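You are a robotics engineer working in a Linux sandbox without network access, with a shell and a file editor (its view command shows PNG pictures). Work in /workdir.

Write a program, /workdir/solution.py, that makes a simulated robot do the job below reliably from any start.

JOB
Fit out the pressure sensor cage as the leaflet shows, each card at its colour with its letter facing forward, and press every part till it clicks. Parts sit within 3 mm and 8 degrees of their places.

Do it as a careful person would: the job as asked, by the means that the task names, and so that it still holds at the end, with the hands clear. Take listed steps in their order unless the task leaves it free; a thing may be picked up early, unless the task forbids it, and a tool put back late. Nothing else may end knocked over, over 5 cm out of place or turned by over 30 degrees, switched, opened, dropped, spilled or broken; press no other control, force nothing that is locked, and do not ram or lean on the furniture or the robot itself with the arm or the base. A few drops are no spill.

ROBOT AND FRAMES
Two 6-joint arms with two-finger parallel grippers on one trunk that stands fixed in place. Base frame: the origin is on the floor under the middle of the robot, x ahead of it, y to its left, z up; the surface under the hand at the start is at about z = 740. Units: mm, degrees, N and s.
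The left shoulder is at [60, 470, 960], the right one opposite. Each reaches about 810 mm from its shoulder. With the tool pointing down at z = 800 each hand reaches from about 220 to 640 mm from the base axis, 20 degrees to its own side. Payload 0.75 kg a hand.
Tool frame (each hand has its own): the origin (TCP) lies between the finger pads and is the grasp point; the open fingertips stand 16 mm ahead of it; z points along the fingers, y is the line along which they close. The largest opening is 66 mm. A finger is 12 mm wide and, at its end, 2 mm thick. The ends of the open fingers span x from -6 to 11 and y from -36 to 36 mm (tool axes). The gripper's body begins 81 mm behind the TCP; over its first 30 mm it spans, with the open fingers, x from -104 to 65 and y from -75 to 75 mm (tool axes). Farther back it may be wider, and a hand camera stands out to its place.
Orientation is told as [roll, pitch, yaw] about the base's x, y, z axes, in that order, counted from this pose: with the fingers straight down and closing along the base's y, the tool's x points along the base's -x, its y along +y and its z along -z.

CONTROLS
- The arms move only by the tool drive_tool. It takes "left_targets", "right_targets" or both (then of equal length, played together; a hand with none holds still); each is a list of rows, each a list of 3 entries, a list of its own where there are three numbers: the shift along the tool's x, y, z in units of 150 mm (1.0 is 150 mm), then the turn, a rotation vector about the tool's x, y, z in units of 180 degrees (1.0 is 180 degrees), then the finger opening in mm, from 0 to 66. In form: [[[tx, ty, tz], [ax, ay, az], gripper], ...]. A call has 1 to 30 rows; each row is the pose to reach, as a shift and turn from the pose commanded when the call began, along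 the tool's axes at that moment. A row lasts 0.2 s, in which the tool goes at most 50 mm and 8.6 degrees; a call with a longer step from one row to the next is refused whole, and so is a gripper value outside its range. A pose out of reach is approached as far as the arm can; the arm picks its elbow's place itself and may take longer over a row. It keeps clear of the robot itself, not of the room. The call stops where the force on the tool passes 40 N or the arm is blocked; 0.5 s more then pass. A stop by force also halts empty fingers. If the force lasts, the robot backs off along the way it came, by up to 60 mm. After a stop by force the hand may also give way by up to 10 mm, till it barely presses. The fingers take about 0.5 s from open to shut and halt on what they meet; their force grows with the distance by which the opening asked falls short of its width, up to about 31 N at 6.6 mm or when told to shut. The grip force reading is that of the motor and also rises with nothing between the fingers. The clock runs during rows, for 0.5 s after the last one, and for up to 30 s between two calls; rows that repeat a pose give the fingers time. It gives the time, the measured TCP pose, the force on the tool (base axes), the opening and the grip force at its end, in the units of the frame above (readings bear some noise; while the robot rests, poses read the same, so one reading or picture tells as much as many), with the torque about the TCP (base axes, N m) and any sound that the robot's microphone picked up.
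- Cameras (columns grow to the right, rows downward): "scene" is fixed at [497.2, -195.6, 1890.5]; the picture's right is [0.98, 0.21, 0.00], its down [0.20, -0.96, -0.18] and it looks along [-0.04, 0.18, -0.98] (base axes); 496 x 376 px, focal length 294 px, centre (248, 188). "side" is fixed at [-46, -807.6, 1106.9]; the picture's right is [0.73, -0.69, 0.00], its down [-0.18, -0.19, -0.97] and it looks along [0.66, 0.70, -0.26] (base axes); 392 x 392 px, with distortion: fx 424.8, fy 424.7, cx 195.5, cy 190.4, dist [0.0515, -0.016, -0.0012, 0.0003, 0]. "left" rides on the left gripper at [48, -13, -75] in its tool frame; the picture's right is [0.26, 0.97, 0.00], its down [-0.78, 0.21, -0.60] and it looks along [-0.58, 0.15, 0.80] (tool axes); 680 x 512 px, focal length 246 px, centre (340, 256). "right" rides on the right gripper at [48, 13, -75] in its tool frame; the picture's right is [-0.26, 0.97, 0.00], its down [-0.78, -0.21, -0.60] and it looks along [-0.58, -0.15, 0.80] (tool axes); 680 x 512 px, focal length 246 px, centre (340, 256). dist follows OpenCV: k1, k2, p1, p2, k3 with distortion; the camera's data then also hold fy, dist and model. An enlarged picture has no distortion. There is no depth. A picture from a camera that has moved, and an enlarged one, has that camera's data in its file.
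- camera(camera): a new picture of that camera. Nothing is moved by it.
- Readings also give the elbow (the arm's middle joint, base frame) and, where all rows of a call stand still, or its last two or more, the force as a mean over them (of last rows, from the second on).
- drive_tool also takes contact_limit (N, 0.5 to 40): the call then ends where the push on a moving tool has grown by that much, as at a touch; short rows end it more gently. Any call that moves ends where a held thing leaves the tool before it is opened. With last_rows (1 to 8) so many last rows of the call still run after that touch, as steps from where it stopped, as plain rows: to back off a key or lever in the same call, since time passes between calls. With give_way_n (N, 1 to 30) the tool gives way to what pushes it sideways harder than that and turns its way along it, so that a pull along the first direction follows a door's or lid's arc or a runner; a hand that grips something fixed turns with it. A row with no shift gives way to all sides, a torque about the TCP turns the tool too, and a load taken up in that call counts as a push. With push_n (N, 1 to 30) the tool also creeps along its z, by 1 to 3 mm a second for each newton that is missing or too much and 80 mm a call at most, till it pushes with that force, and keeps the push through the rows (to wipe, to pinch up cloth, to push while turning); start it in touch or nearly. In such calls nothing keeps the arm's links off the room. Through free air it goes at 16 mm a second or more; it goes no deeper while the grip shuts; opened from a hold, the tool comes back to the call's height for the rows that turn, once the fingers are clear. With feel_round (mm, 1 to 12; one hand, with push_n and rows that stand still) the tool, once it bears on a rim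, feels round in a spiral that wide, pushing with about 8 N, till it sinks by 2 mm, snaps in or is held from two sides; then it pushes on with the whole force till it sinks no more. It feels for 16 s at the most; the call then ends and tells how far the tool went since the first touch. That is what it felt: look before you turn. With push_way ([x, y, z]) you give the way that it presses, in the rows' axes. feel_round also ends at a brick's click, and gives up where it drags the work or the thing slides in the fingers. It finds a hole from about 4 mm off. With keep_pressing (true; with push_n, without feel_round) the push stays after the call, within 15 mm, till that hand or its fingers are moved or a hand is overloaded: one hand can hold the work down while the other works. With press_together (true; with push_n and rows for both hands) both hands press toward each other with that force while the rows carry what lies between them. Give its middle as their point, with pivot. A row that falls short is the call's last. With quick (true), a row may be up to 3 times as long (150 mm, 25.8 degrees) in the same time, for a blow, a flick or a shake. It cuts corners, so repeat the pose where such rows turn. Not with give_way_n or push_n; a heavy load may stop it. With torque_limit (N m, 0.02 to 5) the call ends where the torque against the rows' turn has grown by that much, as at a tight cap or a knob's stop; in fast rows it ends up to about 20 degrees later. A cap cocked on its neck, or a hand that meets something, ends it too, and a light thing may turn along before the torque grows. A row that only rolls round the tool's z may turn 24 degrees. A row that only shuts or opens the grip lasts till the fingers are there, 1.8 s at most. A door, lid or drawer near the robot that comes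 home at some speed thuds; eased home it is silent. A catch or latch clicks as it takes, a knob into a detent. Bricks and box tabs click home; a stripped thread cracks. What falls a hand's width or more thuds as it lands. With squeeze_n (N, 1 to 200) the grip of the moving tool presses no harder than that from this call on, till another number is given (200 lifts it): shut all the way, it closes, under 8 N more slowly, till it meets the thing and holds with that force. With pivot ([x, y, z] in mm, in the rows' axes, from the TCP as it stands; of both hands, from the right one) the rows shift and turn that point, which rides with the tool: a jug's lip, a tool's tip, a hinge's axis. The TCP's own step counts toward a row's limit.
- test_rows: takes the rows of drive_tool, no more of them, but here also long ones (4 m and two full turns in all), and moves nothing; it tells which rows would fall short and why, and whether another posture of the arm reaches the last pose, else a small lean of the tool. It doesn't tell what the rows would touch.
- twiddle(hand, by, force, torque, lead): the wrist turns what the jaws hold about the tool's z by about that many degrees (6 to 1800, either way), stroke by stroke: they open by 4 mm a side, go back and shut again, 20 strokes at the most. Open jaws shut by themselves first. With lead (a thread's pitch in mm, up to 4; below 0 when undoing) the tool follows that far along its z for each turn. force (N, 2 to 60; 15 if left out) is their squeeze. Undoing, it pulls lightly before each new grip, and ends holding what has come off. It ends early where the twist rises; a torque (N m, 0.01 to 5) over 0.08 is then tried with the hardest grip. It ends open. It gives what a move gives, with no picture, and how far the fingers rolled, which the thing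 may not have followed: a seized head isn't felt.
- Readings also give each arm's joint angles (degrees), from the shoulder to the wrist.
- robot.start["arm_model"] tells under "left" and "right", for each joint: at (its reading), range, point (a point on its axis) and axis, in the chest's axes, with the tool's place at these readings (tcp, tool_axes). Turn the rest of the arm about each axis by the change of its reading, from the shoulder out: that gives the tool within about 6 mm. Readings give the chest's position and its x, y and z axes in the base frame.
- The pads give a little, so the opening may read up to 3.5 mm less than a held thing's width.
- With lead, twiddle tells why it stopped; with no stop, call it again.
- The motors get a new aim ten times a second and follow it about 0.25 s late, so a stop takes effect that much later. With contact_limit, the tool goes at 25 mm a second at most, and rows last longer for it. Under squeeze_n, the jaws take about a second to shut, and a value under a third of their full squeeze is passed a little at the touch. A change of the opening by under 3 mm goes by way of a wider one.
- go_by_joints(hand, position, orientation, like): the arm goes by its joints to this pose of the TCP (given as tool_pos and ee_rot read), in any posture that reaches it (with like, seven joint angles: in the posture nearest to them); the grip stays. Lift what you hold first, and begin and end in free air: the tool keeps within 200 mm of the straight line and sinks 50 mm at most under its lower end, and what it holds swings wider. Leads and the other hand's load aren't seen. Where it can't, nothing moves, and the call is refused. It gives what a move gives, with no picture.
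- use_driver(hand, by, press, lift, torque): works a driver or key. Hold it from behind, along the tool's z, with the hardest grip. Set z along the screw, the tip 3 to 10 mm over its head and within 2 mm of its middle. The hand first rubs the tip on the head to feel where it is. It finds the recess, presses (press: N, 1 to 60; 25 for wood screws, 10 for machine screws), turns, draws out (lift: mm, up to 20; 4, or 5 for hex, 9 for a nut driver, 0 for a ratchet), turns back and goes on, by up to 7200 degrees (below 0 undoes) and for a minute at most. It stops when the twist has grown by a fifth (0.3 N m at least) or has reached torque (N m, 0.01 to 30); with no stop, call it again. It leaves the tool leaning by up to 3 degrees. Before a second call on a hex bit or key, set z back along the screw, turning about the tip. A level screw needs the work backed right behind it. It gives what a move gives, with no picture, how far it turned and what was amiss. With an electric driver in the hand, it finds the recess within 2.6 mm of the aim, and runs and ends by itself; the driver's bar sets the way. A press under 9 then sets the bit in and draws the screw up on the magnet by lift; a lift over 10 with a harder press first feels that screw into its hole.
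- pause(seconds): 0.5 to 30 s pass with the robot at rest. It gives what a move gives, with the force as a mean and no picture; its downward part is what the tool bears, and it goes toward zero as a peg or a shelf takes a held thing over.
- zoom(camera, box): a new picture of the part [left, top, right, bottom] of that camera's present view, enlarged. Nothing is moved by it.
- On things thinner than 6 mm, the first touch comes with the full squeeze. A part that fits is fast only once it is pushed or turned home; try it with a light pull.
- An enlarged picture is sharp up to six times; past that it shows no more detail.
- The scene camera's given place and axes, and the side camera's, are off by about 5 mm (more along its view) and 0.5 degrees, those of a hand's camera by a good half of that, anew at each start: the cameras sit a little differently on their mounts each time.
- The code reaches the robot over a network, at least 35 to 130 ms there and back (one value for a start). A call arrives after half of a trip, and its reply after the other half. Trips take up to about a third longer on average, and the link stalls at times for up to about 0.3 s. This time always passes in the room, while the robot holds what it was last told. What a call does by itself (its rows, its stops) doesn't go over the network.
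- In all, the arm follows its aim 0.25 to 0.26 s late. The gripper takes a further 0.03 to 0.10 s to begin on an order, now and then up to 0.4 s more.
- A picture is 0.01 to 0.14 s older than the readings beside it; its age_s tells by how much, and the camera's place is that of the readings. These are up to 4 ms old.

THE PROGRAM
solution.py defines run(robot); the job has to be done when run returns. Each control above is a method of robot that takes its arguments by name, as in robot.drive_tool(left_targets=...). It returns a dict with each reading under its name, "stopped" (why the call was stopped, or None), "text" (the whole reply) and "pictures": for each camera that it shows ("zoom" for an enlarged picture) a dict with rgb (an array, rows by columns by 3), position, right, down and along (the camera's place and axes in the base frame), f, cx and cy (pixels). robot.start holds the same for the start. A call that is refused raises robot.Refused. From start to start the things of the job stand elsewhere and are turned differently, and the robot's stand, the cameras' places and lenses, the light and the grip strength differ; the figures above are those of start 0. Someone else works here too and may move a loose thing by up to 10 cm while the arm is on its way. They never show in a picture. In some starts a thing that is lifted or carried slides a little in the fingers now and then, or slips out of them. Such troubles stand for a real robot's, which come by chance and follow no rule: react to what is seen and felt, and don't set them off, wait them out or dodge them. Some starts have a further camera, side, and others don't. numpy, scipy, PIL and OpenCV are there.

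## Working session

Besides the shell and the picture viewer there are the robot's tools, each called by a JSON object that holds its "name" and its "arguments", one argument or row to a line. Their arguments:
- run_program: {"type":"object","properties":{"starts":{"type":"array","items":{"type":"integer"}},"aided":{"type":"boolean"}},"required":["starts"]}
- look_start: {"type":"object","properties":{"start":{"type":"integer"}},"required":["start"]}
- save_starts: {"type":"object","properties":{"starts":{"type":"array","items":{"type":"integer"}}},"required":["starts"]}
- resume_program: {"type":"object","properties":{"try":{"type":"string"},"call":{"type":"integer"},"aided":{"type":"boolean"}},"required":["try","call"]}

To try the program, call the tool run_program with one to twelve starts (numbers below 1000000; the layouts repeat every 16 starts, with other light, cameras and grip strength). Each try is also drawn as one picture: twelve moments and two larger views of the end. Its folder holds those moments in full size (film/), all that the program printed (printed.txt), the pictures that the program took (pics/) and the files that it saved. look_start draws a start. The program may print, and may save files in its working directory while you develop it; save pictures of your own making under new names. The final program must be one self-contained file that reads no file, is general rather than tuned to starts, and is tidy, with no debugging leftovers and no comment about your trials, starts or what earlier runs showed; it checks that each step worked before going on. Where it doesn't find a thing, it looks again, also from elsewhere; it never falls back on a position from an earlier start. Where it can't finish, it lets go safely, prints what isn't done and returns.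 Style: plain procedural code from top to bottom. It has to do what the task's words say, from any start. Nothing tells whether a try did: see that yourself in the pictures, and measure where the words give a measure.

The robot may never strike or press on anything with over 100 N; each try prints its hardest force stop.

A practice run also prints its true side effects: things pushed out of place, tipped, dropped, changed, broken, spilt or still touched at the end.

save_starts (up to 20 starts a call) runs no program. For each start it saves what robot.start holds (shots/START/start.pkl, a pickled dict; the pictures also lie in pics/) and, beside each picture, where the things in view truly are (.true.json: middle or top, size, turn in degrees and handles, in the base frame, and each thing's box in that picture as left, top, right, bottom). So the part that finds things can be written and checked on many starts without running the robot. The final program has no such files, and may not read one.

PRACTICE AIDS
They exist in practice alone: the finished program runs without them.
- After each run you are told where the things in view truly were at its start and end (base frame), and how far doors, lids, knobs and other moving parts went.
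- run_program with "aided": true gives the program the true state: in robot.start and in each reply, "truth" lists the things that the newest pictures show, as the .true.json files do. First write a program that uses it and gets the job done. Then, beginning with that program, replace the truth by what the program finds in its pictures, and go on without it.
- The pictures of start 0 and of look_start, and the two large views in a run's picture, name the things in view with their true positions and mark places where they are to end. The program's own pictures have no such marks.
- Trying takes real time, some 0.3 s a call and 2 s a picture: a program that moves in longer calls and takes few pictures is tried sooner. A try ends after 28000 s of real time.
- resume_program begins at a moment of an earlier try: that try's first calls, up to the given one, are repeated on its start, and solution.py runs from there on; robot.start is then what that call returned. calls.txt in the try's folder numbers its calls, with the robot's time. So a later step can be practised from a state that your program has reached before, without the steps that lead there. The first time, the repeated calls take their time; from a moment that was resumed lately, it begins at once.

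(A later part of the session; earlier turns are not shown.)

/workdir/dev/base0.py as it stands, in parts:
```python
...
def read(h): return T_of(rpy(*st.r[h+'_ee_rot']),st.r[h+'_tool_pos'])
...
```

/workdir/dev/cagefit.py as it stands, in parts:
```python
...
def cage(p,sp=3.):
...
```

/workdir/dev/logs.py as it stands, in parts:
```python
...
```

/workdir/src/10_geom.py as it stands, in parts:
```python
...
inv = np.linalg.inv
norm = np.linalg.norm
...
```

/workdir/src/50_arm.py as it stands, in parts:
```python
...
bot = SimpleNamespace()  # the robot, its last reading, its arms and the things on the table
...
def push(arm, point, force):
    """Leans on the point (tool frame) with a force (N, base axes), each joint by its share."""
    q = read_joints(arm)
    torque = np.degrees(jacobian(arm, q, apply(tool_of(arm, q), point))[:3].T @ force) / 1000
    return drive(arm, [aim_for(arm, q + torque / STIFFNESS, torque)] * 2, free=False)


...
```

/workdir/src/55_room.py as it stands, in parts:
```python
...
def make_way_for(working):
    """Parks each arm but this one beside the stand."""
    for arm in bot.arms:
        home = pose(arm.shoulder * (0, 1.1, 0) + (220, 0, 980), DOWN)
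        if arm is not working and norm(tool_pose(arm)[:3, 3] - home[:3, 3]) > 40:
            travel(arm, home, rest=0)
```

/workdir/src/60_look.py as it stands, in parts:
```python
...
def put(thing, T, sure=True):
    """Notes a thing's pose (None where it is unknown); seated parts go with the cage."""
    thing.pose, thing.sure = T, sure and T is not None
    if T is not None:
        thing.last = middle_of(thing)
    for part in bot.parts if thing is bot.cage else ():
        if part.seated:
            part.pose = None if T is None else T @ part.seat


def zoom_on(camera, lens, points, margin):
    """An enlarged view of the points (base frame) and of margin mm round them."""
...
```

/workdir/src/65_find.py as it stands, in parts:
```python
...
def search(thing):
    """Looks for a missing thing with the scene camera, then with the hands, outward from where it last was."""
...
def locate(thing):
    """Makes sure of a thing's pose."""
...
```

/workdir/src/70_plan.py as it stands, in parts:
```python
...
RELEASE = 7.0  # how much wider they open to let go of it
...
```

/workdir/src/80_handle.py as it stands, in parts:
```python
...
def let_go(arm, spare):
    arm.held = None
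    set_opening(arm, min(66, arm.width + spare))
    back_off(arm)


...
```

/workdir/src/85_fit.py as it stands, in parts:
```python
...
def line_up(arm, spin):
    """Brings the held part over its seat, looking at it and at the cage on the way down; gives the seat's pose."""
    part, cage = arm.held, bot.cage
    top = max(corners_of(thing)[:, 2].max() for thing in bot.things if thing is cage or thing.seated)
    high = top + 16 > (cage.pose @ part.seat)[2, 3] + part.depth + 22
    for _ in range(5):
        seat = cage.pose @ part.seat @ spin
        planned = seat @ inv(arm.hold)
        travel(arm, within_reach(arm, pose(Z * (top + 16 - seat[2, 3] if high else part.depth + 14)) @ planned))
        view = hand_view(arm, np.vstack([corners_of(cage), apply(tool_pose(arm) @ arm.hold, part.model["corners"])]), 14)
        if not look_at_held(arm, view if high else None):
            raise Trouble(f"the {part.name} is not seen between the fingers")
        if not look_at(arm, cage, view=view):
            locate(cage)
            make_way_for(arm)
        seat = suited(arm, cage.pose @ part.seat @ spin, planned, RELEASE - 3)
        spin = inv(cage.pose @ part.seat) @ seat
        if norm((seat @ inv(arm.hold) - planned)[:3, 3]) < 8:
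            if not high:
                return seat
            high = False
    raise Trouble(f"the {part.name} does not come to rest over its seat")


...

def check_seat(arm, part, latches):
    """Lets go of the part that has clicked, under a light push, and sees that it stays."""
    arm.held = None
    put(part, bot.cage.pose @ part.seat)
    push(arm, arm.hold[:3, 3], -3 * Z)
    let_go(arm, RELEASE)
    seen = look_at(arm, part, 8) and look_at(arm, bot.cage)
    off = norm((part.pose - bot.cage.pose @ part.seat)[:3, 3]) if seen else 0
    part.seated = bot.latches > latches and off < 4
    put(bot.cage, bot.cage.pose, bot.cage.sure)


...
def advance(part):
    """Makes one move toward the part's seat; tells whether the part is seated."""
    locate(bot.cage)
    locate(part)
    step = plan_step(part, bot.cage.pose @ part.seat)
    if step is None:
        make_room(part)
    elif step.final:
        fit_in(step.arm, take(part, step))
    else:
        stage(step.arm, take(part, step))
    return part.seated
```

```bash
        f=sys._getframe(1); names=[]
        while f and len(names)<2: names.append(f.f_code.co_name); f=f.f_back
        plog('    .',arm.name[0],'/'.join(names),len(aims),tool_pose(arm)[:3,3].round(1),'F',sensed(arm,'wrist_force'),'w',gap_of(arm),more)
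def note(kind,thing,T,share,was):
    view=DEV.view; d=np.r_[T[:3,3]-was[:3,3],turn_of(T@inv(was))]
    pickle.dump(dict(kind=kind,name=thing.name,rgb=view['rgb'].astype(np.uint8),f=view['f'],c=view['c'],cam=view['pose'],T=T,was=was,t=bot.reading['time_s'],
        covers=[(None,P) for m,P in view['covers']],things={t.name:t.pose for t in bot.things}),open(f'note{DEV.n:03d}.pkl','wb'))
    plog(f'#{DEV.n}',kind,thing.name,f'share {share:.2f} moved',d.round(1),'at',T[:3,3].round(1),'up',T[2,2].round(2)); DEV.n+=1
_hand_view=hand_view
def hand_view(*a): DEV.view=_hand_view(*a); return DEV.view
_fit_resting=fit_resting
def fit_resting(*a,**k): DEV.fit=_fit_resting(*a,**k); return DEV.fit
_fit_pose=fit_pose
def fit_pose(*a,**k): r=_fit_pose(*a,**k); DEV.shares.append(r[2]); return r
DEV.shares=[]
_look_at=look_at
def look_at(arm,thing,span=12,view=None):
    was=thing.pose; ok=_look_at(arm,thing,span,view); DEV.view=view or DEV.view; note('look',thing,DEV.fit[1],DEV.fit[0],was); return ok
_look_at_held=look_at_held
def look_at_held(arm,view=None):
    was=tool_pose(arm)@arm.hold; DEV.shares=[]; ok=_look_at_held(arm,view); DEV.view=view or DEV.view
    note('held' if len(DEV.shares)==1 else f'held({DEV.shares[0]:.2f})',arm.held,tool_pose(arm)@arm.hold,max(DEV.shares),was); return ok
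_recognise=recognise
def recognise(view,thing,spot,span):
    r=_recognise(view,thing,spot,span)
    if span==25 and thing.pose is not None: note('inspect',thing,r[1],r[0],thing.pose)
    elif r[0]>.45: plog('    . find',thing.name,f'{r[0]:.2f}',r[1][:3,3].round(),round(r[1][2,2],1))
    return r
_find_things=find_things
def find_things(view):
    gone=[t for t in bot.things if t.pose is None]; _find_things(view); DEV.n+=1
    pickle.dump(dict(view={**view,'rgb':view['rgb'].astype(np.uint8),'covers':[(None,P) for m,P in view['covers']]},gone=[t.name for t in gone],things=[(t.name,t.pose,t.seated) for t in bot.things],
        reading={k:v for k,v in bot.reading.items() if k!='pictures'}),open(f'find{DEV.n-1:03d}.pkl','wb'))
    plog(f'#{DEV.n-1} FIND','hand' if view['covers'] else 'scene',*[f'{t.name[:6]}:{None if t.pose is None else middle_of(t).round().astype(int)}' for t in gone])
_add_sight=add_sight
def add_sight(arm,thing,*a): r=_add_sight(arm,thing,*a); plog('    . sight',arm.name,thing.name,round(r,1)); DEV.misfit=r; return r
_calibrate=calibrate
def calibrate(arm,board): r=_calibrate(arm,board); plog('calib',arm.name,r,len(arm.sights),round(DEV.misfit,1),arm.error[:6]); return r
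_plan_step=plan_step
def plan_step(part,goal,barred=None):
    t=time.time(); s=_plan_step(part,goal,barred)
    plog('==',part.name,'None' if s is None else f'{s.arm.name} cost {s.cost:.0f} final {s.final} w {s.width} tilts {angle_between(s.start[:3,2],-Z):.0f} {angle_between(s.end[:3,2],-Z):.0f} to {s.end[:2,3].round()}',f'({time.time()-t:.0f}s, real {time.time()-DEV.real:.0f})'); return s
_enter=enter
def enter(arm,rim,reach):
    DEV.rim=rim; DEV.rub=''; r=_enter(arm,rim,reach); m=miss_of(arm,rim,arm.hold[:3,3]); d=unit((rim[:3,3]-arm.shoulder)*(1,1,0))
    plog('  TRY',arm.held.name[:6],'IN' if r else '--',DEV.rub,np.array([m@d,m@np.cross(Z,d),m[2]]).round(1)); return r
_rub=rub
def rub(*a): DEV.rub='rub'; return _rub(*a)
_check_seat=check_seat
def check_seat(arm,part,l): DEV.rim=None; _check_seat(arm,part,l); plog('SEATED' if part.seated else 'NOT SEATED',part.name)
_Trouble=Trouble
class Trouble(_Trouble):
    def __init__(s,m): DEV.rim=None; plog('TROUBLE',m); super().__init__(m)
E
cat > dev/build.sh <<'E'
#!/bin/bash
# usage: dev/build.sh [extra files...]  -> solution.py = src/* + extras
cd /workdir
cat src/[0-9]*.py "$@" > solution.py
python -m py_compile solution.py && wc -l solution.py
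E
cat > dev/short.py <<'E'
import sys,re,glob
# usage: short.py RUN [t0 t1 [level]]  level 0: events, 1: + looks, 2: + moves
for run in sorted(glob.glob(f'runs/{sys.argv[1]}*')):
    a,b=(float(sys.argv[2]),float(sys.argv[3])) if len(sys.argv)>3 else (0,1e9); v=int(sys.argv[4]) if len(sys.argv)>4 else 0
    print('-----',run); out=[]
    for l in open(run+'/log.txt').read().split('\n'):
        try: t=float(l[:6])
        except: continue
        body=l[7:]
        if not a<=t<=b or (body.startswith('    .') and v<2): continue
        m=re.search(r'share (\S+)',body)
        if v<1 and ((m and float(m[1])>=.7 and 'held(' not in body) or body.endswith('heard: snap')): continue
        l=re.sub(r' +',' ',l).replace('[ ','[').replace(' ]',']').replace(' card','').replace('filter of the','filter').strip()
        if v<1 and 'TRY' in l: out[-1]+=' |'+l.split('TRY')[1].split(' ',2)[2].replace('filter','').strip(); continue
        if v<1 and body.startswith('SEATED'): out[-1]+=f' SEATED {t:.0f}'; continue
        out.append(l)
    print('\n'.join(out))
E
sed -i 's/\[0-8\]\*/[0-9]*/' dev/lib.py; dev/build.sh dev/logs.py; python -m pyflakes solution.py 2>/dev/null | head
```

```text
1837 solution.py
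```

```bash
cd /workdir && cat > dev/ed.py <<'E'
def sub(path, old, new, count=1):
    path=[p for p in __import__('glob').glob('/workdir/src/*.py') if path in p][0] if not path.startswith(('dev','/')) else path
    s=open(path).read(); assert s.count(old)>=1,(path,old); open(path,'w').write(s.replace(old,new,count))
def swap(path, name, new):
    import re
    path=[p for p in __import__('glob').glob('/workdir/src/*.py') if path in p][0]
    s=open(path).read(); m=re.search(r'^def '+name+r'\(.*?(?=^\S|\Z)',s,re.S|re.M) if False else re.search(r'^def '+name+r'\([^\n]*\n(?:[ \t][^\n]*\n|\n(?=[ \t]))*',s,re.M)
    open(path,'w').write(s[:m.start()]+new.strip('\n')+'\n'+s[m.end():] if new else s[:m.start()]+s[m.end():].lstrip('\n'))
E
python - <<'E'
import sys; sys.path.insert(0,'dev')
from ed import *
sub('85_','''        if not look_at(arm, cage, view=view):
            locate(cage)
            make_way_for(arm)
''','''        seen = look_at(arm, cage, view=view)
        locate(cage)
        make_way_for(arm)
''')
sub('85_','''        if norm((seat @ inv(arm.hold) - planned)[:3, 3]) < 8:
            if not high:
                return seat
            high = False
''','''        steady = seen and norm((seat @ inv(arm.hold) - planned)[:3, 3]) < 8
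        if steady and not high:
            return seat
        high = not steady
''')
swap('85_','check_seat','''
def check_seat(arm, part, latches):
    """Lets go of the part that has clicked, under a light push, and sees that it stays."""
    arm.held, part.seated = None, True
    put(part, bot.cage.pose @ part.seat)
    push(arm, arm.hold[:3, 3], -3 * Z)
    let_go(arm, RELEASE)
    seen = look_at(arm, bot.cage) and look_at(arm, part, 8)
    off = norm((part.pose - bot.cage.pose @ part.seat)[:3, 3]) if seen else 0
    part.seated = bot.latches > latches and off < 4
''')
sub('85_','''    locate(bot.cage)
    locate(part)
    step''','''    if part.seated:
        return True
    locate(bot.cage)
    locate(part)
    step''')
E
dev/build.sh dev/logs.py
```

```text
1838 solution.py
```

{"name": "run_program", "arguments": {
  "starts": [3,8]
}}

```text
start 3: the program crashed; ended at 953 s after 782 calls; force stops 0; side effects: none; picture: runs/018_start3/film.png
truly, at the start (base frame, mm): sensor cage middle [580.0, 55.0, 766.0], turned -86.0 degrees; red sensor card middle [579.0, 426.0, 785.0], turned -88.0 degrees; yellow sensor card middle [584.0, 326.0, 785.0], turned -88.0 degrees; green sensor card middle [577.0, 476.0, 785.0], turned -88.0 degrees; blue sensor card middle [582.0, 376.0, 785.0], turned -88.0 degrees; black controller card middle [586.0, 274.0, 781.0], turned -88.0 degrees; lock bar middle [548.0, -246.0, 765.0], turned -92.0 degrees; line filter middle [462.0, -194.0, 765.0], turned -9.0 degrees; line filter middle [480.0, -245.0, 765.0], turned -76.0 degrees; line filter middle [518.0, -412.0, 750.0], turned -169.0 degrees; line filter middle [733.0, -199.0, 757.0], turned 143.0 degrees; terminal block middle [469.0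, -366.0, 766.0], turned 103.0 degrees; fuse carrier middle [696.0, -352.0, 765.0], turned 31.0 degrees; parts board middle [578.0, -250.0, 753.0], turned -90.0 degrees
truly, at the end (base frame, mm): sensor cage middle [582.0, 52.0, 766.0], turned -87.0 degrees; red sensor card middle [584.0, 122.0, 791.0], turned -88.0 degrees; yellow sensor card middle [585.0, 89.0, 791.0], turned -87.0 degrees; green sensor card middle [587.0, 56.0, 791.0], turned -88.0 degrees; blue sensor card middle [588.0, 24.0, 791.0], turned -87.0 degrees; black controller card middle [590.0, -14.0, 787.0], turned -87.0 degrees; lock bar middle [563.0, 51.0, 798.0], turned 93.0 degrees; line filter middle [599.0, 56.0, 837.0], turned 51.0 degrees; line filter middle [596.0, 122.0, 837.0], turned 134.0 degrees; line filter middle [600.0, 25.0, 838.0], turned 26.0 degrees; line filter middle [597.0, 90.0, 838.0], turned -148.0 degrees; terminal block middle [581.0, 172.0, 772.0], turned 93.0 degrees; fuse carrier middle [593.0, -68.0, 774.0], turned 90.0 degrees
Traceback (most recent call last):
  File "solution.py", line 1763, in run
    undone += ["a fitted part was heard to come loose"] * (bot.latches < sum(part.seated for part in bot.parts))
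              ~~~~~~~~~~~~~~~~~~~~~~~~~~~~~~~~~~~~~~~~~~^~~~~~~~~~~~~~~~~~~~~~~~~~~~~~~~~~~~~~~~~~~~~~~~~~~~~~~~
TypeError: can't multiply sequence by non-int of type 'numpy.bool'

start 8: the program crashed; ended at 1078 s after 846 calls; force stops 0; side effects: none; picture: runs/018_start8/film.png
truly, at the start (base frame, mm): sensor cage middle [584.0, 46.0, 766.0], turned -93.0 degrees; red sensor card middle [588.0, 420.0, 785.0], turned -90.0 degrees; yellow sensor card middle [588.0, 320.0, 785.0], turned -90.0 degrees; green sensor card middle [588.0, 470.0, 785.0], turned -90.0 degrees; blue sensor card middle [588.0, 370.0, 785.0], turned -90.0 degrees; black controller card middle [667.0, 269.0, 781.0], turned 75.0 degrees; lock bar middle [729.0, -272.0, 762.0], turned -58.0 degrees; line filter middle [533.0, -362.0, 765.0], turned 100.0 degrees; line filter middle [654.0, -428.0, 757.0], turned 122.0 degrees; line filter middle [553.0, -437.0, 757.0], turned 113.0 degrees; line filter middle [413.0, -231.0, 757.0], turned -143.0 degrees; terminal block middle [512.0, -229.0, 766.0], turned -139.0 degrees; fuse carrier middle [611.0, -374.0, 765.0], turned 97.0 degrees; parts board middle [578.0, -250.0, 753.0], turned -90.0 degrees
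truly, at the end (base frame, mm): sensor cage middle [589.0, 40.0, 766.0], turned -86.0 degrees; red sensor card middle [590.0, 110.0, 791.0], turned -86.0 degrees; yellow sensor card middle [592.0, 77.0, 791.0], turned -86.0 degrees; green sensor card middle [595.0, 44.0, 791.0], turned -86.0 degrees; blue sensor card middle [597.0, 11.0, 791.0], turned -86.0 degrees; black controller card middle [599.0, -25.0, 788.0], turned -86.0 degrees; lock bar middle [571.0, 39.0, 798.0], turned -86.0 degrees; line filter middle [604.0, 77.0, 837.0], turned 159.0 degrees; line filter middle [609.0, 12.0, 837.0], turned -178.0 degrees; line filter middle [607.0, 45.0, 837.0], turned 172.0 degrees; line filter middle [601.0, 110.0, 838.0], turned -117.0 degrees; terminal block middle [586.0, 160.0, 772.0], turned -86.0 degrees; fuse carrier middle [603.0, -80.0, 773.0], turned -179.0 degrees
Traceback (most recent call last):
  File "solution.py", line 1763, in run
    undone += ["a fitted part was heard to come loose"] * (bot.latches < sum(part.seated for part in bot.parts))
              ~~~~~~~~~~~~~~~~~~~~~~~~~~~~~~~~~~~~~~~~~~^~~~~~~~~~~~~~~~~~~~~~~~~~~~~~~~~~~~~~~~~~~~~~~~~~~~~~~~
TypeError: can't multiply sequence by non-int of type 'numpy.bool'
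```

```bash
cd /workdir
python dev/short.py 018 | cut -c1-230
```

```text
----- runs/018_start3
5.8 #0 FIND scene cage:[589 60 766] parts :[581 381 750] parts :[587 -243 753] red ca:[588 431 785] yellow:[592 331 785] green :[586 481 785] blue c:[590 381 784] black :[594 279 781] lock b:[556 -238 764] filter:[488 -237 764] fi
44.0 calib left True 6 1.4 [0.11 0.43 -0.38 1.5 -0.47 0.78]
69.4 calib right True 6 1.4 [0.12 0.65 -0.1 -0.91 -2.47 -0.29]
73.4 #1 FIND scene
105.1 == red left cost 1 final True w 18 tilts 0 0 to [347. 117.] (1s, real 165) |ca IN rub [-0.7 -0.4 -8.7] |ca IN [-1.1 -0.3 -4.7] SEATED 153
155.9 == yellow left cost 12 final True w 18 tilts 0 0 to [347. 84.] (1s, real 241) |IN [-0.5 -0.7 -4.8] SEATED 184
188.5 == green left cost 9 final True w 18 tilts 0 0 to [348. 51.] (1s, real 290)
205.1 #22 held(0.49) green share 0.88 moved [-1.1 0.4 -7.8 0.2 -0.7 -0.1] at [342.1 50.8 844.4] up 1.0 |IN [-0.6 -0.2 -3.8] |-- [2. -1. 3.3] |-- [1.9 -0.1 3.4] |-- [0.8 0.1 3.5] |-- rub [-0.5 0.5 -7.2] |-- rub [2. -0.2 1.4] |IN ru
282.6 #32 held(0.75) green share 0.75 moved [0.4 -1.5 0.1 -1.3 -0.3 0.4] at [336.9 49.9 841.] up 1.0 |-- rub [1.8 -0.5 1.4] |-- rub [0.2 -0.2 -6.5] |-- rub [1.5 -0.3 1.6] |-- rub [-0.4 0.4 1.7] |IN rub [0.8 4. -6.7] |-- rub [2.7 -
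376.0 == blue left cost 9 final True w 18 tilts 1 0 to [348. 18.] (1s, real 570) |c IN [-0.2 -0.1 -5.6] SEATED 405
408.6 == black left cost 13 final True w 26 tilts 5 5 to [349. -19.] (1s, real 618)
424.0 #52 held(0.77) black share 0.85 moved [-1.3 -0.6 1. -0.6 0.8 -0.1] at [342.9 -23. 855.9] up 1.0 |IN [-0.4 -1.9 -3.7] SEATED 444
450.6 == lock bar right cost 7 final True w 25.4 tilts 4 5 to [310. 46.] (2s, real 680) |b IN [-0.7 -1.4 -4.6] SEATED 488
497.5 == filter red right cost 13 final True w 21 tilts 24 25 to [345. 114.] (3s, real 743) |-- rub [2.2 2. 0.7] |-- rub [0.4 0.9 0.7] |-- rub [-1.1 0.8 1.] |IN [-0.1 -0.4 -4.] SEATED 550
556.8 == filter yellow right cost 61 final False w 21 tilts 46 45 to [446. -3.] (9s, real 835)
587.5 == filter yellow left cost 5 final True w 21 tilts 10 11 to [347. 86.] (6s, real 874) |IN rub [1.5 0.3 -6.9] SEATED 630
636.2 == filter green right cost 4 final True w 21 tilts 11 10 to [346. 53.] (5s, real 944) |-- rub [1. 0.5 1.4] |-- rub [-0.2 -0. 1.3] |IN rub [0.5 -0.4 -6.5] SEATED 682
685.5 == filter blue right cost 31 final True w 21 tilts 30 60 to [354. 10.] (6s, real 1024) |-- rub [2.4 1.5 0.6] |-- [-0. -0.2 0.1] |-- rub [-1.2 -0.6 -1.8] |-- [0.3 -0.6 2.7] |-- rub [2.4 1.2 0.4] |IN [-0.1 -0.2 -3.2]
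757.4 #101 look cage share 0.66 moved [1. 0.3 0.6 0.4 1.8 -0.6] at [329.6 50.2 741.7] up 1.0
757.4 NOT SEATED filter blue
757.4 == filter blue left cost 1 final True w 21 tilts 2 1 to [353. 18.] (8s, real 1149)
778.8 ! drive_tool heard: pop |IN [0.1 1.1 -5.8] SEATED 792
798.4 == terminal block right cost 45 final False w 16 tilts 10 10 to [446. 1.] (9s, real 1213)
824.4 == terminal block left cost 10 final True w 32 tilts 10 10 to [336. 165.] (2s, real 1241)
846.3 #117 held(0.79) terminal block share 0.85 moved [-0. 0.1 0.4 -0.4 -0.1 0.1] at [337.8 162.2 783.6] up 1.0 |-- rub [3.2 1.1 1.5] |IN [-1.7 0. -4.] SEATED 871
879.9 == fuse carrier right cost 16 final True w 19 tilts 26 25 to [338. -76.] (7s, real 1321) |c IN rub [1.6 -0. -5.2] SEATED 920
----- runs/018_start8
6.1 #0 FIND scene cage:[582 54 766] parts :[580 379 750] parts :[576 -242 753] red ca:[592 428 785] yellow:[591 327 785] green :[592 478 785] blue c:[591 377 784] black :[669 276 780] lock b:[727 -266 756] filter:[413 -222 757] fi
40.5 calib left True 6 1.3 [-0.45 0.61 -0.41 1.79 0.63 2.61]
66.4 calib right True 6 1.4 [-0.13 0.09 0.12 0.87 -1.11 2.72]
70.7 #1 FIND scene
107.4 == red left cost 1 final True w 18 tilts 0 0 to [346. 108.] (1s, real 166) |ca IN [-1.1 -0.8 -4.7] |ca -- rub [2.9 -0. 1.3] |ca -- rub [2.1 -0.7 1.2] |ca -- rub [1.2 -0.4 1.2] |ca IN [-0.1 0.8 -4.4] SEATED 183
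186.1 == yellow left cost 10 final True w 18 tilts 0 0 to [346. 76.] (1s, real 283) |IN [-0.7 -1.1 -3.3] SEATED 219
223.0 == green left cost 4 final True w 18 tilts 0 0 to [347. 43.] (1s, real 335) |-- [0.3 -0.3 -2.4] |-- rub [-0.4 -0.4 -6.] |IN [-1.5 -0.3 -5.] SEATED 274
277.6 == blue left cost 9 final True w 18 tilts 0 0 to [347. 10.] (1s, real 413) |c IN rub [-0.4 -0.3 -5.6] |c IN [-0. -0.5 -5.8] SEATED 325
328.9 == black left cost 51 final False w 26 tilts 19 20 to [341. 307.] (6s, real 494)
351.9 #42 held(0.78) black share 0.85 moved [0.5 -0.7 1. -0.8 -0.8 -0.7] at [352.6 297.6 774.2] up 1.0
358.7 == black left cost 14 final True w 44 tilts 5 5 to [348. -29.] (1s, real 524)
381.6 #47 held(0.73) black share 0.73 moved [-0.1 1.2 -0.1 1.3 0.1 -0.3] at [337.7 -26. 784.5] up 1.0 |IN rub [-1.4 0.6 -5.4] |IN [-1.4 0.7 -4.5] SEATED 417
424.6 == lock bar right cost 58 final False w 25.4 tilts 36 40 to [352. -300.] (6s, real 625)
450.0 #53 held(0.80) lock bar share 0.80 moved [0.8 0.1 0.5 -0.3 0.5 0.6] at [350.7 -298.1 770.6] up 1.0
457.4 == lock bar right cost 6 final True w 25.4 tilts 10 10 to [308. 39.] (2s, real 665) |b IN [-1. -0.7 -4.]
485.7 ! drive_tool heard: pop
488.1 NOT SEATED lock bar
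488.1 == lock bar right cost 8 final True w 25.4 tilts 11 10 to [307. 37.] (2s, real 713) |b IN rub [-1.1 -0.9 -7.2]
517.8 ! drive_tool heard: pop
520.4 NOT SEATED lock bar
520.4 == lock bar right cost 9 final True w 25.4 tilts 11 11 to [306. 37.] (2s, real 764) |b IN rub [-0.8 -1. -10.3]
546.8 ! drive_tool heard: pop
548.2 NOT SEATED lock bar
548.2 == lock bar right cost 9 final True w 25.4 tilts 11 10 to [306. 37.] (2s, real 807) |b IN rub [-1.4 -1.2 -9.4]
573.7 ! drive_tool heard: pop
576.3 NOT SEATED lock bar
576.3 == lock bar left cost 9 final True w 25.4 tilts 11 11 to [306. 37.] (3s, real 852)
600.8 ! drive_tool heard: pop |b IN rub [1.1 0.3 -7.3]
617.4 ! drive_tool heard: pop
618.9 NOT SEATED lock bar
618.9 == lock bar right cost 8 final True w 25.4 tilts 13 15 to [306. 37.] (2s, real 910)
642.3 ! drive_tool heard: pop |b IN rub [-1.4 -0.7 -4.9]
658.4 ! drive_tool heard: pop
659.9 NOT SEATED lock bar
659.9 == lock bar left cost 9 final True w 25.4 tilts 11 11 to [305. 37.] (2s, real 966)
683.0 ! drive_tool heard: pop |b IN [-0.2 0.9 -3.8]
698.2 ! drive_tool heard: pop
699.6 NOT SEATED lock bar
699.6 == lock bar right cost 9 final True w 25.4 tilts 10 10 to [305. 37.] (2s, real 1020) |b IN rub [-1.5 -0.5 -5.1] SEATED 745
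754.3 == filter red right cost 10 final True w 21 tilts 21 20 to [345. 107.] (3s, real 1094) |IN rub [-1.5 0.1 -6.] SEATED 783
787.3 == filter yellow right cost 5 final True w 21 tilts 16 15 to [344. 75.] (5s, real 1146) |-- rub [-0.1 -1.1 1.5] |IN rub [-0.9 0.2 -6.2] SEATED 829
832.0 #125 inspect filter green share 0.35 moved [13.2 8.9 17.8 123.4 -7.7 -123.4] at [477.1 -202. 757.8] up -0.01
837.2 #126 inspect filter green share 0.39 moved [2.3 -0.3 7.7 -0.3 -0.7 -0.1] at [466.3 -211.1 747.7] up 1.0
842.6 #127 FIND scene filter:[550 -428 756]
849.4 == filter green right cost 3 final True w 21 tilts 11 10 to [346. 43.] (5s, real 1244) |IN rub [0. 0.1 -6.1] SEATED 882
886.4 #136 inspect filter blue share 0.32 moved [0. -23.3 -0.5 0.3 0.4 -74.] at [755.6 -146.7 750.1] up 0.01
891.5 #137 inspect filter blue share 0.42 moved [-22.6 1.9 0.6 -0.4 0.4 86.1] at [732.9 -121.6 751.1] up 0.01
896.9 #138 FIND scene filter:[652 -420 757]
904.5 == filter blue right cost 3 final True w 21 tilts 11 10 to [348. 10.] (6s, real 1322) |IN [0.3 0.2 -5.7] SEATED 936
938.7 == terminal block right cost 47 final False w 16 tilts 10 10 to [446. 1.] (9s, real 1377)
969.0 == terminal block left cost 11 final True w 32 tilts 5 5 to [333. 155.] (2s, real 1413) |IN [-1.1 0. -5.1] SEATED 1003
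1011.8 == fuse carrier right cost 5 final True w 19 tilts 1 1 to [334. -80.] (7s, real 1475)
1030.8 #160 held(0.70) fuse carrier share 0.71 moved [0.1 0.6 1.2 0.2 0.4 0.] at [334.8 -84.2 874.5] up 1.0 |c IN [1.2 0.4 -4.1] SEATED 1045
```

View /workdir/runs/018_start8/film.png

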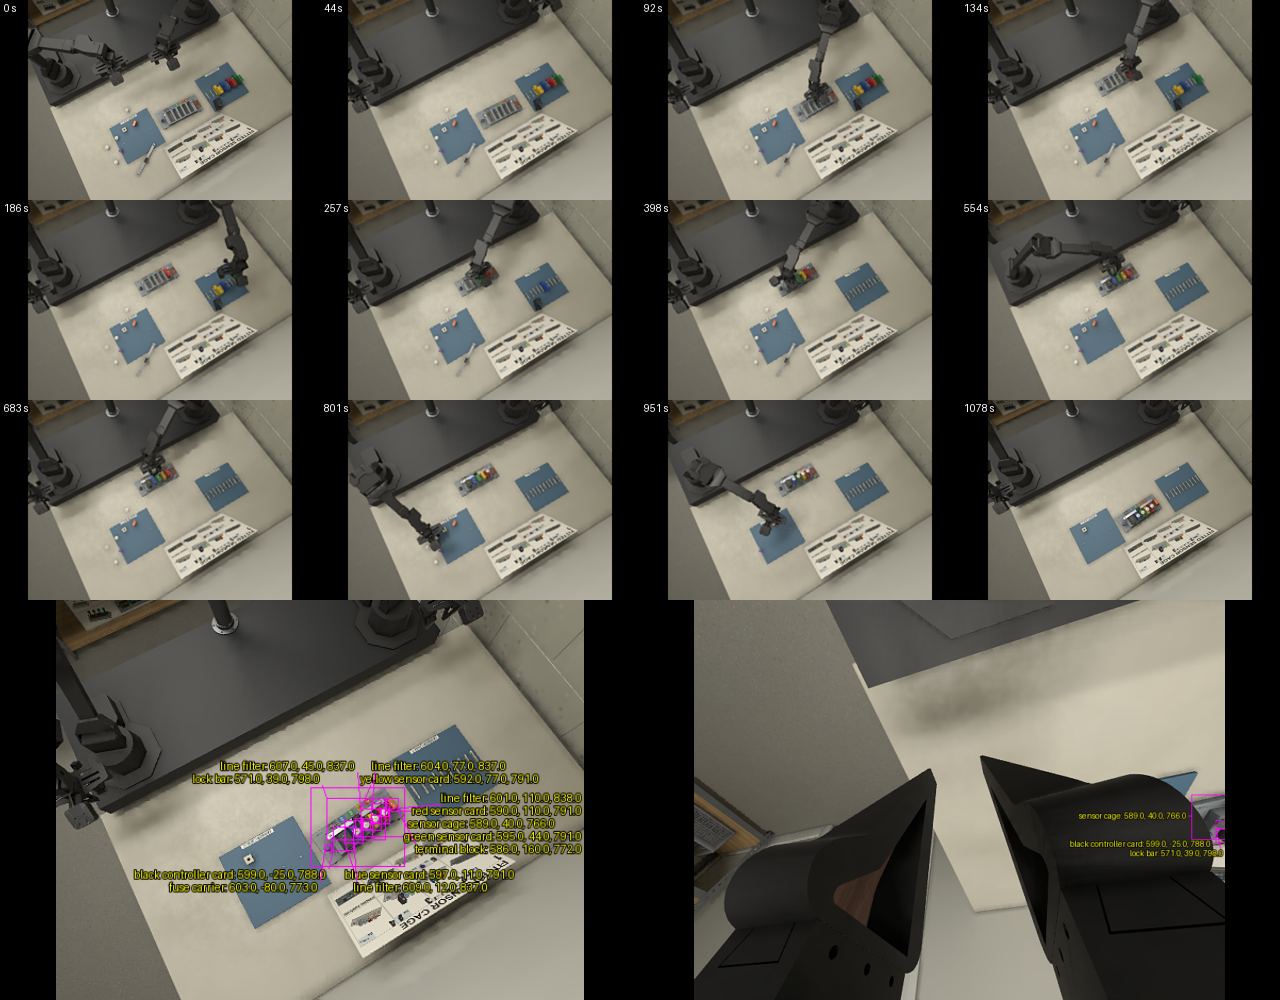

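```bash
cd /workdir && python dev/short.py 018_start8 470 489 2 | cut -c1-150; python dev/short.py 018_start8 610 620 2 | cut -c1-150;  python dev/short.py 018_start8 732 746 2 | cut -c1-150
```

```text
----- runs/018_start8
477.3 . r move/travel 26 [313.4 36.6 873.] F [0.2 0.3 1.] w 25.2
477.3 #56 held lock bar share 0.92 moved [-0.6 -0.6 0.5 0.3 0.4 0.2] at [317.5 35.3 843.2] up 1.0
477.3 #57 look cage share 0.89 moved [-0.6 -1.1 -0.1 0.3 -1.1 0.3] at [328.4 37. 739.3] up 1.0
479.6 . r move/travel 5 [307.1 37.8 834.3] F [0.2 0.9 0.5] w 25.2
479.6 #58 held lock bar share 0.90 moved [0. -0.1 0.1 0. 0.1 -0.] at [311.8 36.7 804.6] up 1.0
479.6 #59 look cage share 0.89 moved [-0.4 0.1 0.2 -0. 0.1 0.1] at [328. 37. 739.6] up 1.0
481.0 . r move/enter 1 [306.2 39.2 824.3] F [0.3 0.7 1.6] w 25.2 miss [1.14 -0.23 3.86 -0.2]
481.8 . r dip/enter 1 [305.8 37.8 819.7] F [0.7 -0.4 0.5] w 25.2 miss [-0.52 -0.5 -0.77 -0.18]
482.6 . r dip/enter 1 [305.8 37.4 816.5] F [0.4 0.4 0.5] w 25.2 miss [-0.98 -0.69 -3.99 -0.12]
482.6 TRY lock b IN [-1. -0.7 -4.]
483.6 . r push/press_home 2 [305.7 37.2 811.8] F [3.1 3.9 3.] w 25.2 miss [-1.2 -0.71 -8.68 -0.13]
483.6 ! drive_tool heard: snap
484.7 . r push/press_home 2 [306.3 37.2 810.3] F [3.1 2.5 9.3] w 25.2 miss [-0.85 -1.28 -10.17 -0.02]
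485.7 . r push/check_seat 2 [306.3 37.4 810.1] F [0.1 2.4 6.8] w 25.2
485.7 ! drive_tool heard: pop
486.7 . r set_opening/let_go 2 [305.2 34.8 805.6] F [-0.3 -0.4 2.7] w 32.2
488.1 . r move/back_off 4 [295.4 33.2 844.] F [-0.1 -0.1 -2.] w 32.2
488.1 #60 look cage share 0.89 moved [0.4 -0.1 -0.1 0. 0.7 -0.1] at [328.3 36.9 739.5] up 1.0
488.1 #61 look lock bar share 0.84 moved [-0.4 -0.5 2. 0.2 -0.2 0.1] at [310.8 36.5 781.2] up 1.0
488.1 NOT SEATED lock bar
488.1 == lock bar right cost 8 final True w 25.4 tilts 11 10 to [307. 37.] (2s, real 713)
----- runs/018_start8
610.4 . l dip/enter 1 [305.9 36.5 822.1] F [-2.3 4.6 5.7] w 25.4 miss [1.11 -0.28 -0.18 -0.12]
613.4 . l rub/rub 12 [306.3 37.8 818.3] F [0.7 1. 0.7] w 25.4 miss [0.09 0.68 -3.99 -0.11]
614.2 . l dip/enter 1 [306.5 36.8 815.] F [1. -0.2 0.] w 25.4 miss [1.1 0.31 -7.32 -0.24]
614.2 TRY lock b IN rub [1.1 0.3 -7.3]
614.2 ! drive_tool heard: snap
615.2 . l push/press_home 2 [306.6 37.4 812.] F [1.6 -1.8 9.1] w 25.4 miss [0.7 0.8 -10.31 -0.26]
616.2 . l push/check_seat 2 [306.5 37.4 812.] F [0.8 0.3 5.6] w 25.4
617.4 . l set_opening/let_go 2 [306. 39.3 809.1] F [0.4 0.4 1.3] w 32.2
617.4 ! drive_tool heard: pop
618.9 . l move/back_off 4 [296.4 40.2 850.5] F [0.6 -0.3 -1.8] w 32.2
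618.9 #88 look cage share 0.91 moved [0.4 -0.4 -0. 0.1 0.8 0.2] at [327.6 37.2 740.8] up 1.0
618.9 #89 look lock bar share 0.77 moved [-1.4 1.3 0.4 0.2 1.8 -0.2] at [309.2 38.6 781.] up 1.0
618.9 NOT SEATED lock bar
618.9 == lock bar right cost 8 final True w 25.4 tilts 13 15 to [306. 37.] (2s, real 910)
----- runs/018_start8
732.5 . r nudge/enter 1 [305.7 38.3 823.] F [0.9 2. -2.7] w 25.2 miss [0.41 -0.54 1.72 0.09]
733.4 . r nudge/enter 1 [305.5 37.9 823.2] F [0.3 0.3 -1.9] w 25.2 miss [-0.14 -0.58 1.9 0.06]
734.2 . r nudge/enter 1 [305.6 38.4 824.] F [-0.1 -0.4 -2.8] w 25.2 miss [0.4 -0.43 2.71 -0.02]
735.0 . r dip/enter 1 [304.7 38.7 822.9] F [-1.9 -3.5 1.] w 25.2 miss [0.22 0.73 1.49 -0.1]
735.9 . r dip/enter 1 [304.7 38.7 822.9] F [-2.3 -4.1 2.1] w 25.2 miss [0.22 0.73 1.49 -0.1]
738.9 . r rub/rub 12 [305. 37.3 818.9] F [-1.3 -3.7 0.] w 25.2 miss [-1. -0.22 -2.42 -0.14]
739.7 . r dip/enter 1 [305.1 36.9 816.2] F [0.6 -3.4 0.2] w 25.2 miss [-1.46 -0.46 -5.14 -0.18]
739.7 TRY lock b IN rub [-1.5 -0.5 -5.1]
740.7 . r push/press_home 2 [305. 36.4 812.6] F [1.8 2.5 1.6] w 25.2 miss [-1.84 -0.43 -8.83 -0.14]
740.7 ! drive_tool heard: snap
741.7 . r push/press_home 2 [305.8 36.8 811.1] F [1.9 3.4 9.2] w 25.2 miss [-1.07 -0.85 -10.32 -0.2]
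742.7 . r push/check_seat 2 [305.7 36.9 811.1] F [0.1 -0.3 4.] w 25.2
743.9 . r set_opening/let_go 2 [304.3 37. 809.7] F [0.4 -0.7 0.9] w 31.9
745.4 . r move/back_off 4 [295.7 37.1 851.7] F [0.5 -0.3 -2.1] w 31.9
745.4 #109 look cage share 0.89 moved [0.1 -0.2 0. 0.1 0.3 -0.] at [327.3 36.6 739.4] up 1.0
745.4 #110 look lock bar share 0.93 moved [-0.2 -0.2 0.7 0.2 -0.1 -0.] at [309.8 36.6 779.8] up 1.0
745.4 SEATED lock bar
```

```bash
cd /workdir && python dev/short.py 018_start3 118 154 2 | cut -c1-140 | sed 's/\. l //'; python dev/short.py 018_start3 203 232 2 | cut -c1-140| sed 's/\. l //'
```

```text
----- runs/018_start3
119.2 move/travel 15 [354.3 113.9 884.9] F [-0.1 0. 0.5] w 16.8
119.2 #6 held red share 0.89 moved [-0.8 0.6 -1.1 0.5 -0.2 -0.1] at [344. 113.5 817.5] up 1.0
119.2 #7 look cage share 0.87 moved [0.3 -0.4 -0.1 -0.4 -0.4 -0.1] at [329.5 46.2 740.1] up 1.0
120.9 move/travel 3 [348.7 116.3 856.3] F [-0.1 -0.6 0.8] w 16.8
120.9 #8 held red share 0.94 moved [-0. 0. 0. 0. 0. 0.1] at [337. 115.7 789.2] up 1.0
120.9 #9 look cage share 0.88 moved [0.1 0.1 -0. 0.1 0. -0.] at [329.6 46.3 740.1] up 1.0
122.2 move/enter 1 [347.7 117.6 844.2] F [-0.5 0.2 -0.4] w 16.8 miss [-1.03 0.48 2.52 0.06]
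122.9 nudge/enter 1 [348.4 117.3 844.] F [0.5 1. -0.9] w 16.8 miss [-0.21 1.01 2.29 0.06]
123.7 nudge/enter 1 [348.5 116.6 845.2] F [1.4 -0.8 -2.1] w 16.8 miss [0.58 0.52 3.49 0.06]
124.4 nudge/enter 1 [349.1 115.3 845.4] F [-0.5 0.1 -0.8] w 16.8 miss [2.39 0.12 3.56 0.06]
125.2 nudge/enter 1 [349. 115.3 845.4] F [1.6 -1.7 -0.9] w 16.8 miss [2.33 0.04 3.56 0.06]
126.0 nudge/enter 1 [348.5 116.2 845.] F [1.7 -1.5 -1.] w 16.8 miss [1.15 0.2 3.28 0.06]
126.8 dip/enter 1 [347.7 117. 842.2] F [-0.7 0.7 -0.2] w 16.8 miss [-0.56 0.09 0.51 0.05]
127.7 dip/enter 1 [347.5 117.4 840.4] F [-0.8 -0.1 2.8] w 16.8 miss [-1.17 0.15 -1.28 0.05]
128.4 dip/enter 1 [347.5 117.3 840.3] F [0.1 0.4 4.] w 16.8 miss [-1.18 0.16 -1.37 0.05]
131.4 rub/rub 12 [347.6 116.6 834.9] F [-0.1 -1.2 -0.1] w 16.8 miss [-0.81 -0.2 -6.77 0.13]
132.2 dip/enter 1 [347.7 116.3 833.] F [-0.5 0. 3.5] w 16.8 miss [-0.66 -0.36 -8.66 0.23]
132.2 TRY red ca IN rub [-0.7 -0.4 -8.7]
133.3 move/press_home 3 [347.5 116.6 828.] F [-0.3 0.9 7.3] w 16.8 miss [-0.36 -0.2 -13.73 -0.19]
134.3 push/press_home 2 [347.5 116.7 827.9] F [1.4 0.3 7.9] w 16.8 miss [-0.44 -0.14 -13.83 -0.19]
135.3 push/press_home 2 [347.5 116.7 827.8] F [0.6 -1.4 9.8] w 16.8 miss [-0.44 -0.14 -13.93 -0.2]
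136.2 push/press_home 2 [347.5 116.9 827.] F [2.3 -2.8 11.1] w 16.8 miss [-0.59 -0.02 -14.73 -0.2]
137.2 push/press_home 2 [347.3 116.8 827.] F [1.2 -1.9 0.7] w 16.8 miss [-0.64 -0.24 -14.73 -0.2]
138.6 move/press_home 4 [345.1 119.8 844.1] F [1.1 -1.5 -2.6] w 16.8 miss [-4.88 -0.2 2.47 -0.05]
139.3 move/enter 1 [346.3 118.2 845.2] F [-2.4 3.7 -1.] w 16.8 miss [-2.21 -0.36 3.52 -0.04]
140.1 nudge/enter 1 [347.7 117.2 845.2] F [-2.7 2.6 0.5] w 16.8 miss [-0.33 0.22 3.49 -0.14]
140.8 nudge/enter 1 [350.1 114. 845.4] F [-1.2 1.1 -0.4] w 16.8 miss [4.45 0.04 3.54 0.06]
141.6 nudge/enter 1 [348.5 115.6 845.3] F [0.4 -0.4 -0.7] w 16.8 miss [1.53 -0.1 3.58 0.06]
142.5 dip/enter 1 [347.4 116.6 839.9] F [-1.7 2.7 -0.9] w 16.8 miss [-0.78 -0.29 -1.77 0.05]
143.2 dip/enter 1 [347.5 116.6 837.] F [0.7 0.8 0.7] w 16.8 miss [-1.05 -0.26 -4.65 0.04]
143.2 TRY red ca IN [-1.1 -0.3 -4.7]
144.4 move/press_home 3 [347.2 116.6 828.6] F [-1.5 2.5 5.1] w 16.8 miss [-0.51 -0.46 -13.13 -0.49]
145.4 push/press_home 2 [347.2 116.7 828.1] F [-0.8 2.6 6.5] w 16.8 miss [-0.68 -0.33 -13.63 -0.49]
146.3 push/press_home 2 [347.2 116.6 827.1] F [0. 1.1 10.4] w 16.8 miss [-0.71 -0.31 -14.63 -0.6]
147.3 push/press_home 2 [347.2 116.6 826.3] F [1. 0.8 13.7] w 16.8 miss [-0.88 -0.33 -15.42 -0.6]
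147.3 ! drive_tool heard: snap
148.2 push/press_home 2 [347.3 116.6 821.8] F [2.8 -2.5 10.8] w 16.8 miss [-0.82 -0.29 -19.93 -0.61]
149.4 push/check_seat 2 [347.4 116.3 821.7] F [-0.3 0.7 4.8] w 16.8
151.4 set_opening/let_go 2 [347.5 116.2 821.7] F [0.8 -0.5 0.2] w 25.2
152.8 move/back_off 4 [346.5 117.3 864.2] F [-1. -0.3 -1.6] w 25.2
152.8 #10 look cage share 0.87 moved [-0. 0.1 -0.3 0. -0.1 0.] at [329.6 46.3 739.8] up 1.0
152.8 #11 look red share 0.93 moved [-0.5 -0.1 1.1 0.2 0.3 -0.7] at [335.2 116.4 754.7] up 1.0
152.8 SEATED red
----- runs/018_start3
205.1 move/travel 19 [352.1 50.8 921.5] F [-2.3 2.5 -0.7] w 16.9
205.1 #22 held(0.49) green share 0.88 moved [-1.1 0.4 -7.8 0.2 -0.7 -0.1] at [342.1 50.8 844.4] up 1.0
205.1 #23 look cage share 0.86 moved [0.3 0.3 0. -0. -0.2 -0.] at [330.2 46.7 740.] up 1.0
207.5 move/travel 2 [351.4 51.4 923.8] F [-1.9 4.1 -1.] w 16.9
207.5 #24 held green share 0.88 moved [0. 0. 0. 0. -0.1 0.] at [339.4 51.3 847.] up 1.0
207.5 #25 look cage share 0.86 moved [-0.2 -0.1 0.2 -0.1 -0. -0.] at [330. 46.5 740.2] up 1.0
209.3 move/travel 4 [351.2 48.4 869.7] F [0.3 -0.4 0.2] w 16.9
209.3 #26 held green share 0.94 moved [-0.1 -0.1 0.1 -0.1 0.1 -0.] at [338.8 47. 793.] up 1.0
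209.3 #27 look cage share 0.86 moved [0.3 -0.1 -0.1 0.1 0.1 -0.1] at [330.2 46.4 740.1] up 1.0
210.9 move/enter 2 [350.8 50.2 855.9] F [-0.7 1. 0.7] w 16.9 miss [0.29 0.11 4.46 0.04]
211.6 nudge/enter 1 [350.9 50.1 855.4] F [-1.1 1.7 0.5] w 16.9 miss [0.54 0.06 3.95 0.04]
212.6 dip/enter 1 [350.5 50.3 850.5] F [0.7 1.1 0.1] w 16.9 miss [-0.45 -0.11 -0.92 0.02]
213.4 dip/enter 1 [350.4 50.3 847.6] F [-0.9 1. 2.5] w 16.9 miss [-0.62 -0.17 -3.81 0.12]
213.4 TRY green IN [-0.6 -0.2 -3.8]
214.5 move/press_home 3 [352. 49.5 838.8] F [2.1 0.8 9.] w 16.9 miss [2.44 0.9 -12.74 -0.02]
215.5 push/press_home 2 [352.3 49.5 838.6] F [2.1 -0.6 8.9] w 16.9 miss [2.82 1.17 -12.95 0.08]
216.5 push/press_home 2 [352.5 49.6 838.3] F [2.8 -1.1 12.3] w 16.9 miss [2.93 1.49 -13.27 0.07]
217.4 push/press_home 2 [352.9 49.7 837.5] F [1.5 -0.2 15.2] w 16.9 miss [3.33 2.01 -14.19 0.07]
218.4 push/press_home 2 [352.8 49.6 837.6] F [-0.9 0.8 -2.8] w 16.9 miss [3.36 1.87 -14.09 0.07]
219.7 move/press_home 4 [347.7 54.5 845.4] F [0.9 -0.2 -5.8] w 17.2 miss [-6.13 0.32 -5.99 -0.01]
220.5 move/enter 1 [347.5 52.9 848.2] F [-1.1 1.1 -3.5] w 16.8 miss [-4.67 -1.07 -3.18 0.1]
221.2 nudge/enter 1 [351.4 48.9 857.8] F [0.3 0.3 -2.4] w 16.8 miss [3.23 -0.24 6.19 -0.06]
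222.0 nudge/enter 1 [351.8 49.3 858.1] F [-0.9 1.1 0.1] w 16.8 miss [3.09 0.5 6.48 -0.06]
222.8 nudge/enter 1 [350.6 50.8 855.5] F [-1.4 2.6 -1.6] w 16.8 miss [0.15 0.28 4.03 -0.07]
223.5 nudge/enter 1 [351.3 48.9 856.] F [-1.9 2.3 0.3] w 16.8 miss [2.64 -0.28 4.51 0.24]
224.5 nudge/enter 1 [351.1 49.1 855.4] F [-0.7 1.2 0.] w 16.8 miss [2.17 -0.21 3.91 -0.16]
225.2 dip/enter 1 [350.3 48.9 854.9] F [-3.6 4.2 5.6] w 16.8 miss [1.62 -1.1 3.42 -0.26]
226.0 dip/enter 1 [350.5 48.6 854.9] F [-3.3 3.5 4.7] w 16.8 miss [1.79 -1.13 3.44 -0.26]
226.8 dip/enter 1 [350.5 48.5 854.9] F [-3.5 5.1 7.3] w 16.8 miss [1.76 -1.11 3.44 -0.26]
227.5 dip/enter 1 [350.9 48.2 854.8] F [-3.9 3.7 6.9] w 16.8 miss [2.05 -0.98 3.35 -0.26]
227.5 TRY green -- [2. -1. 3.3]
228.3 move/enter 1 [351.2 48. 855.4] F [2.9 -2. 0.2] w 16.8 miss [2.04 -0.52 3.94 -0.1]
229.1 nudge/enter 1 [351.6 47.9 855.5] F [1.5 -2.3 0.7] w 16.8 miss [2.64 -0.28 4.02 -0.1]
229.8 nudge/enter 1 [351.4 48.4 855.4] F [0.8 -1.9 -0.4] w 16.8 miss [1.86 -0.15 3.94 0.1]
230.6 dip/enter 1 [351.5 48.4 854.9] F [0.7 -0.7 6.2] w 16.8 miss [2.03 -0.15 3.43 0.1]
231.4 dip/enter 1 [351.5 48.5 854.9] F [-0.8 1.1 6.5] w 16.8 miss [1.95 -0.09 3.43 0.1]
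```

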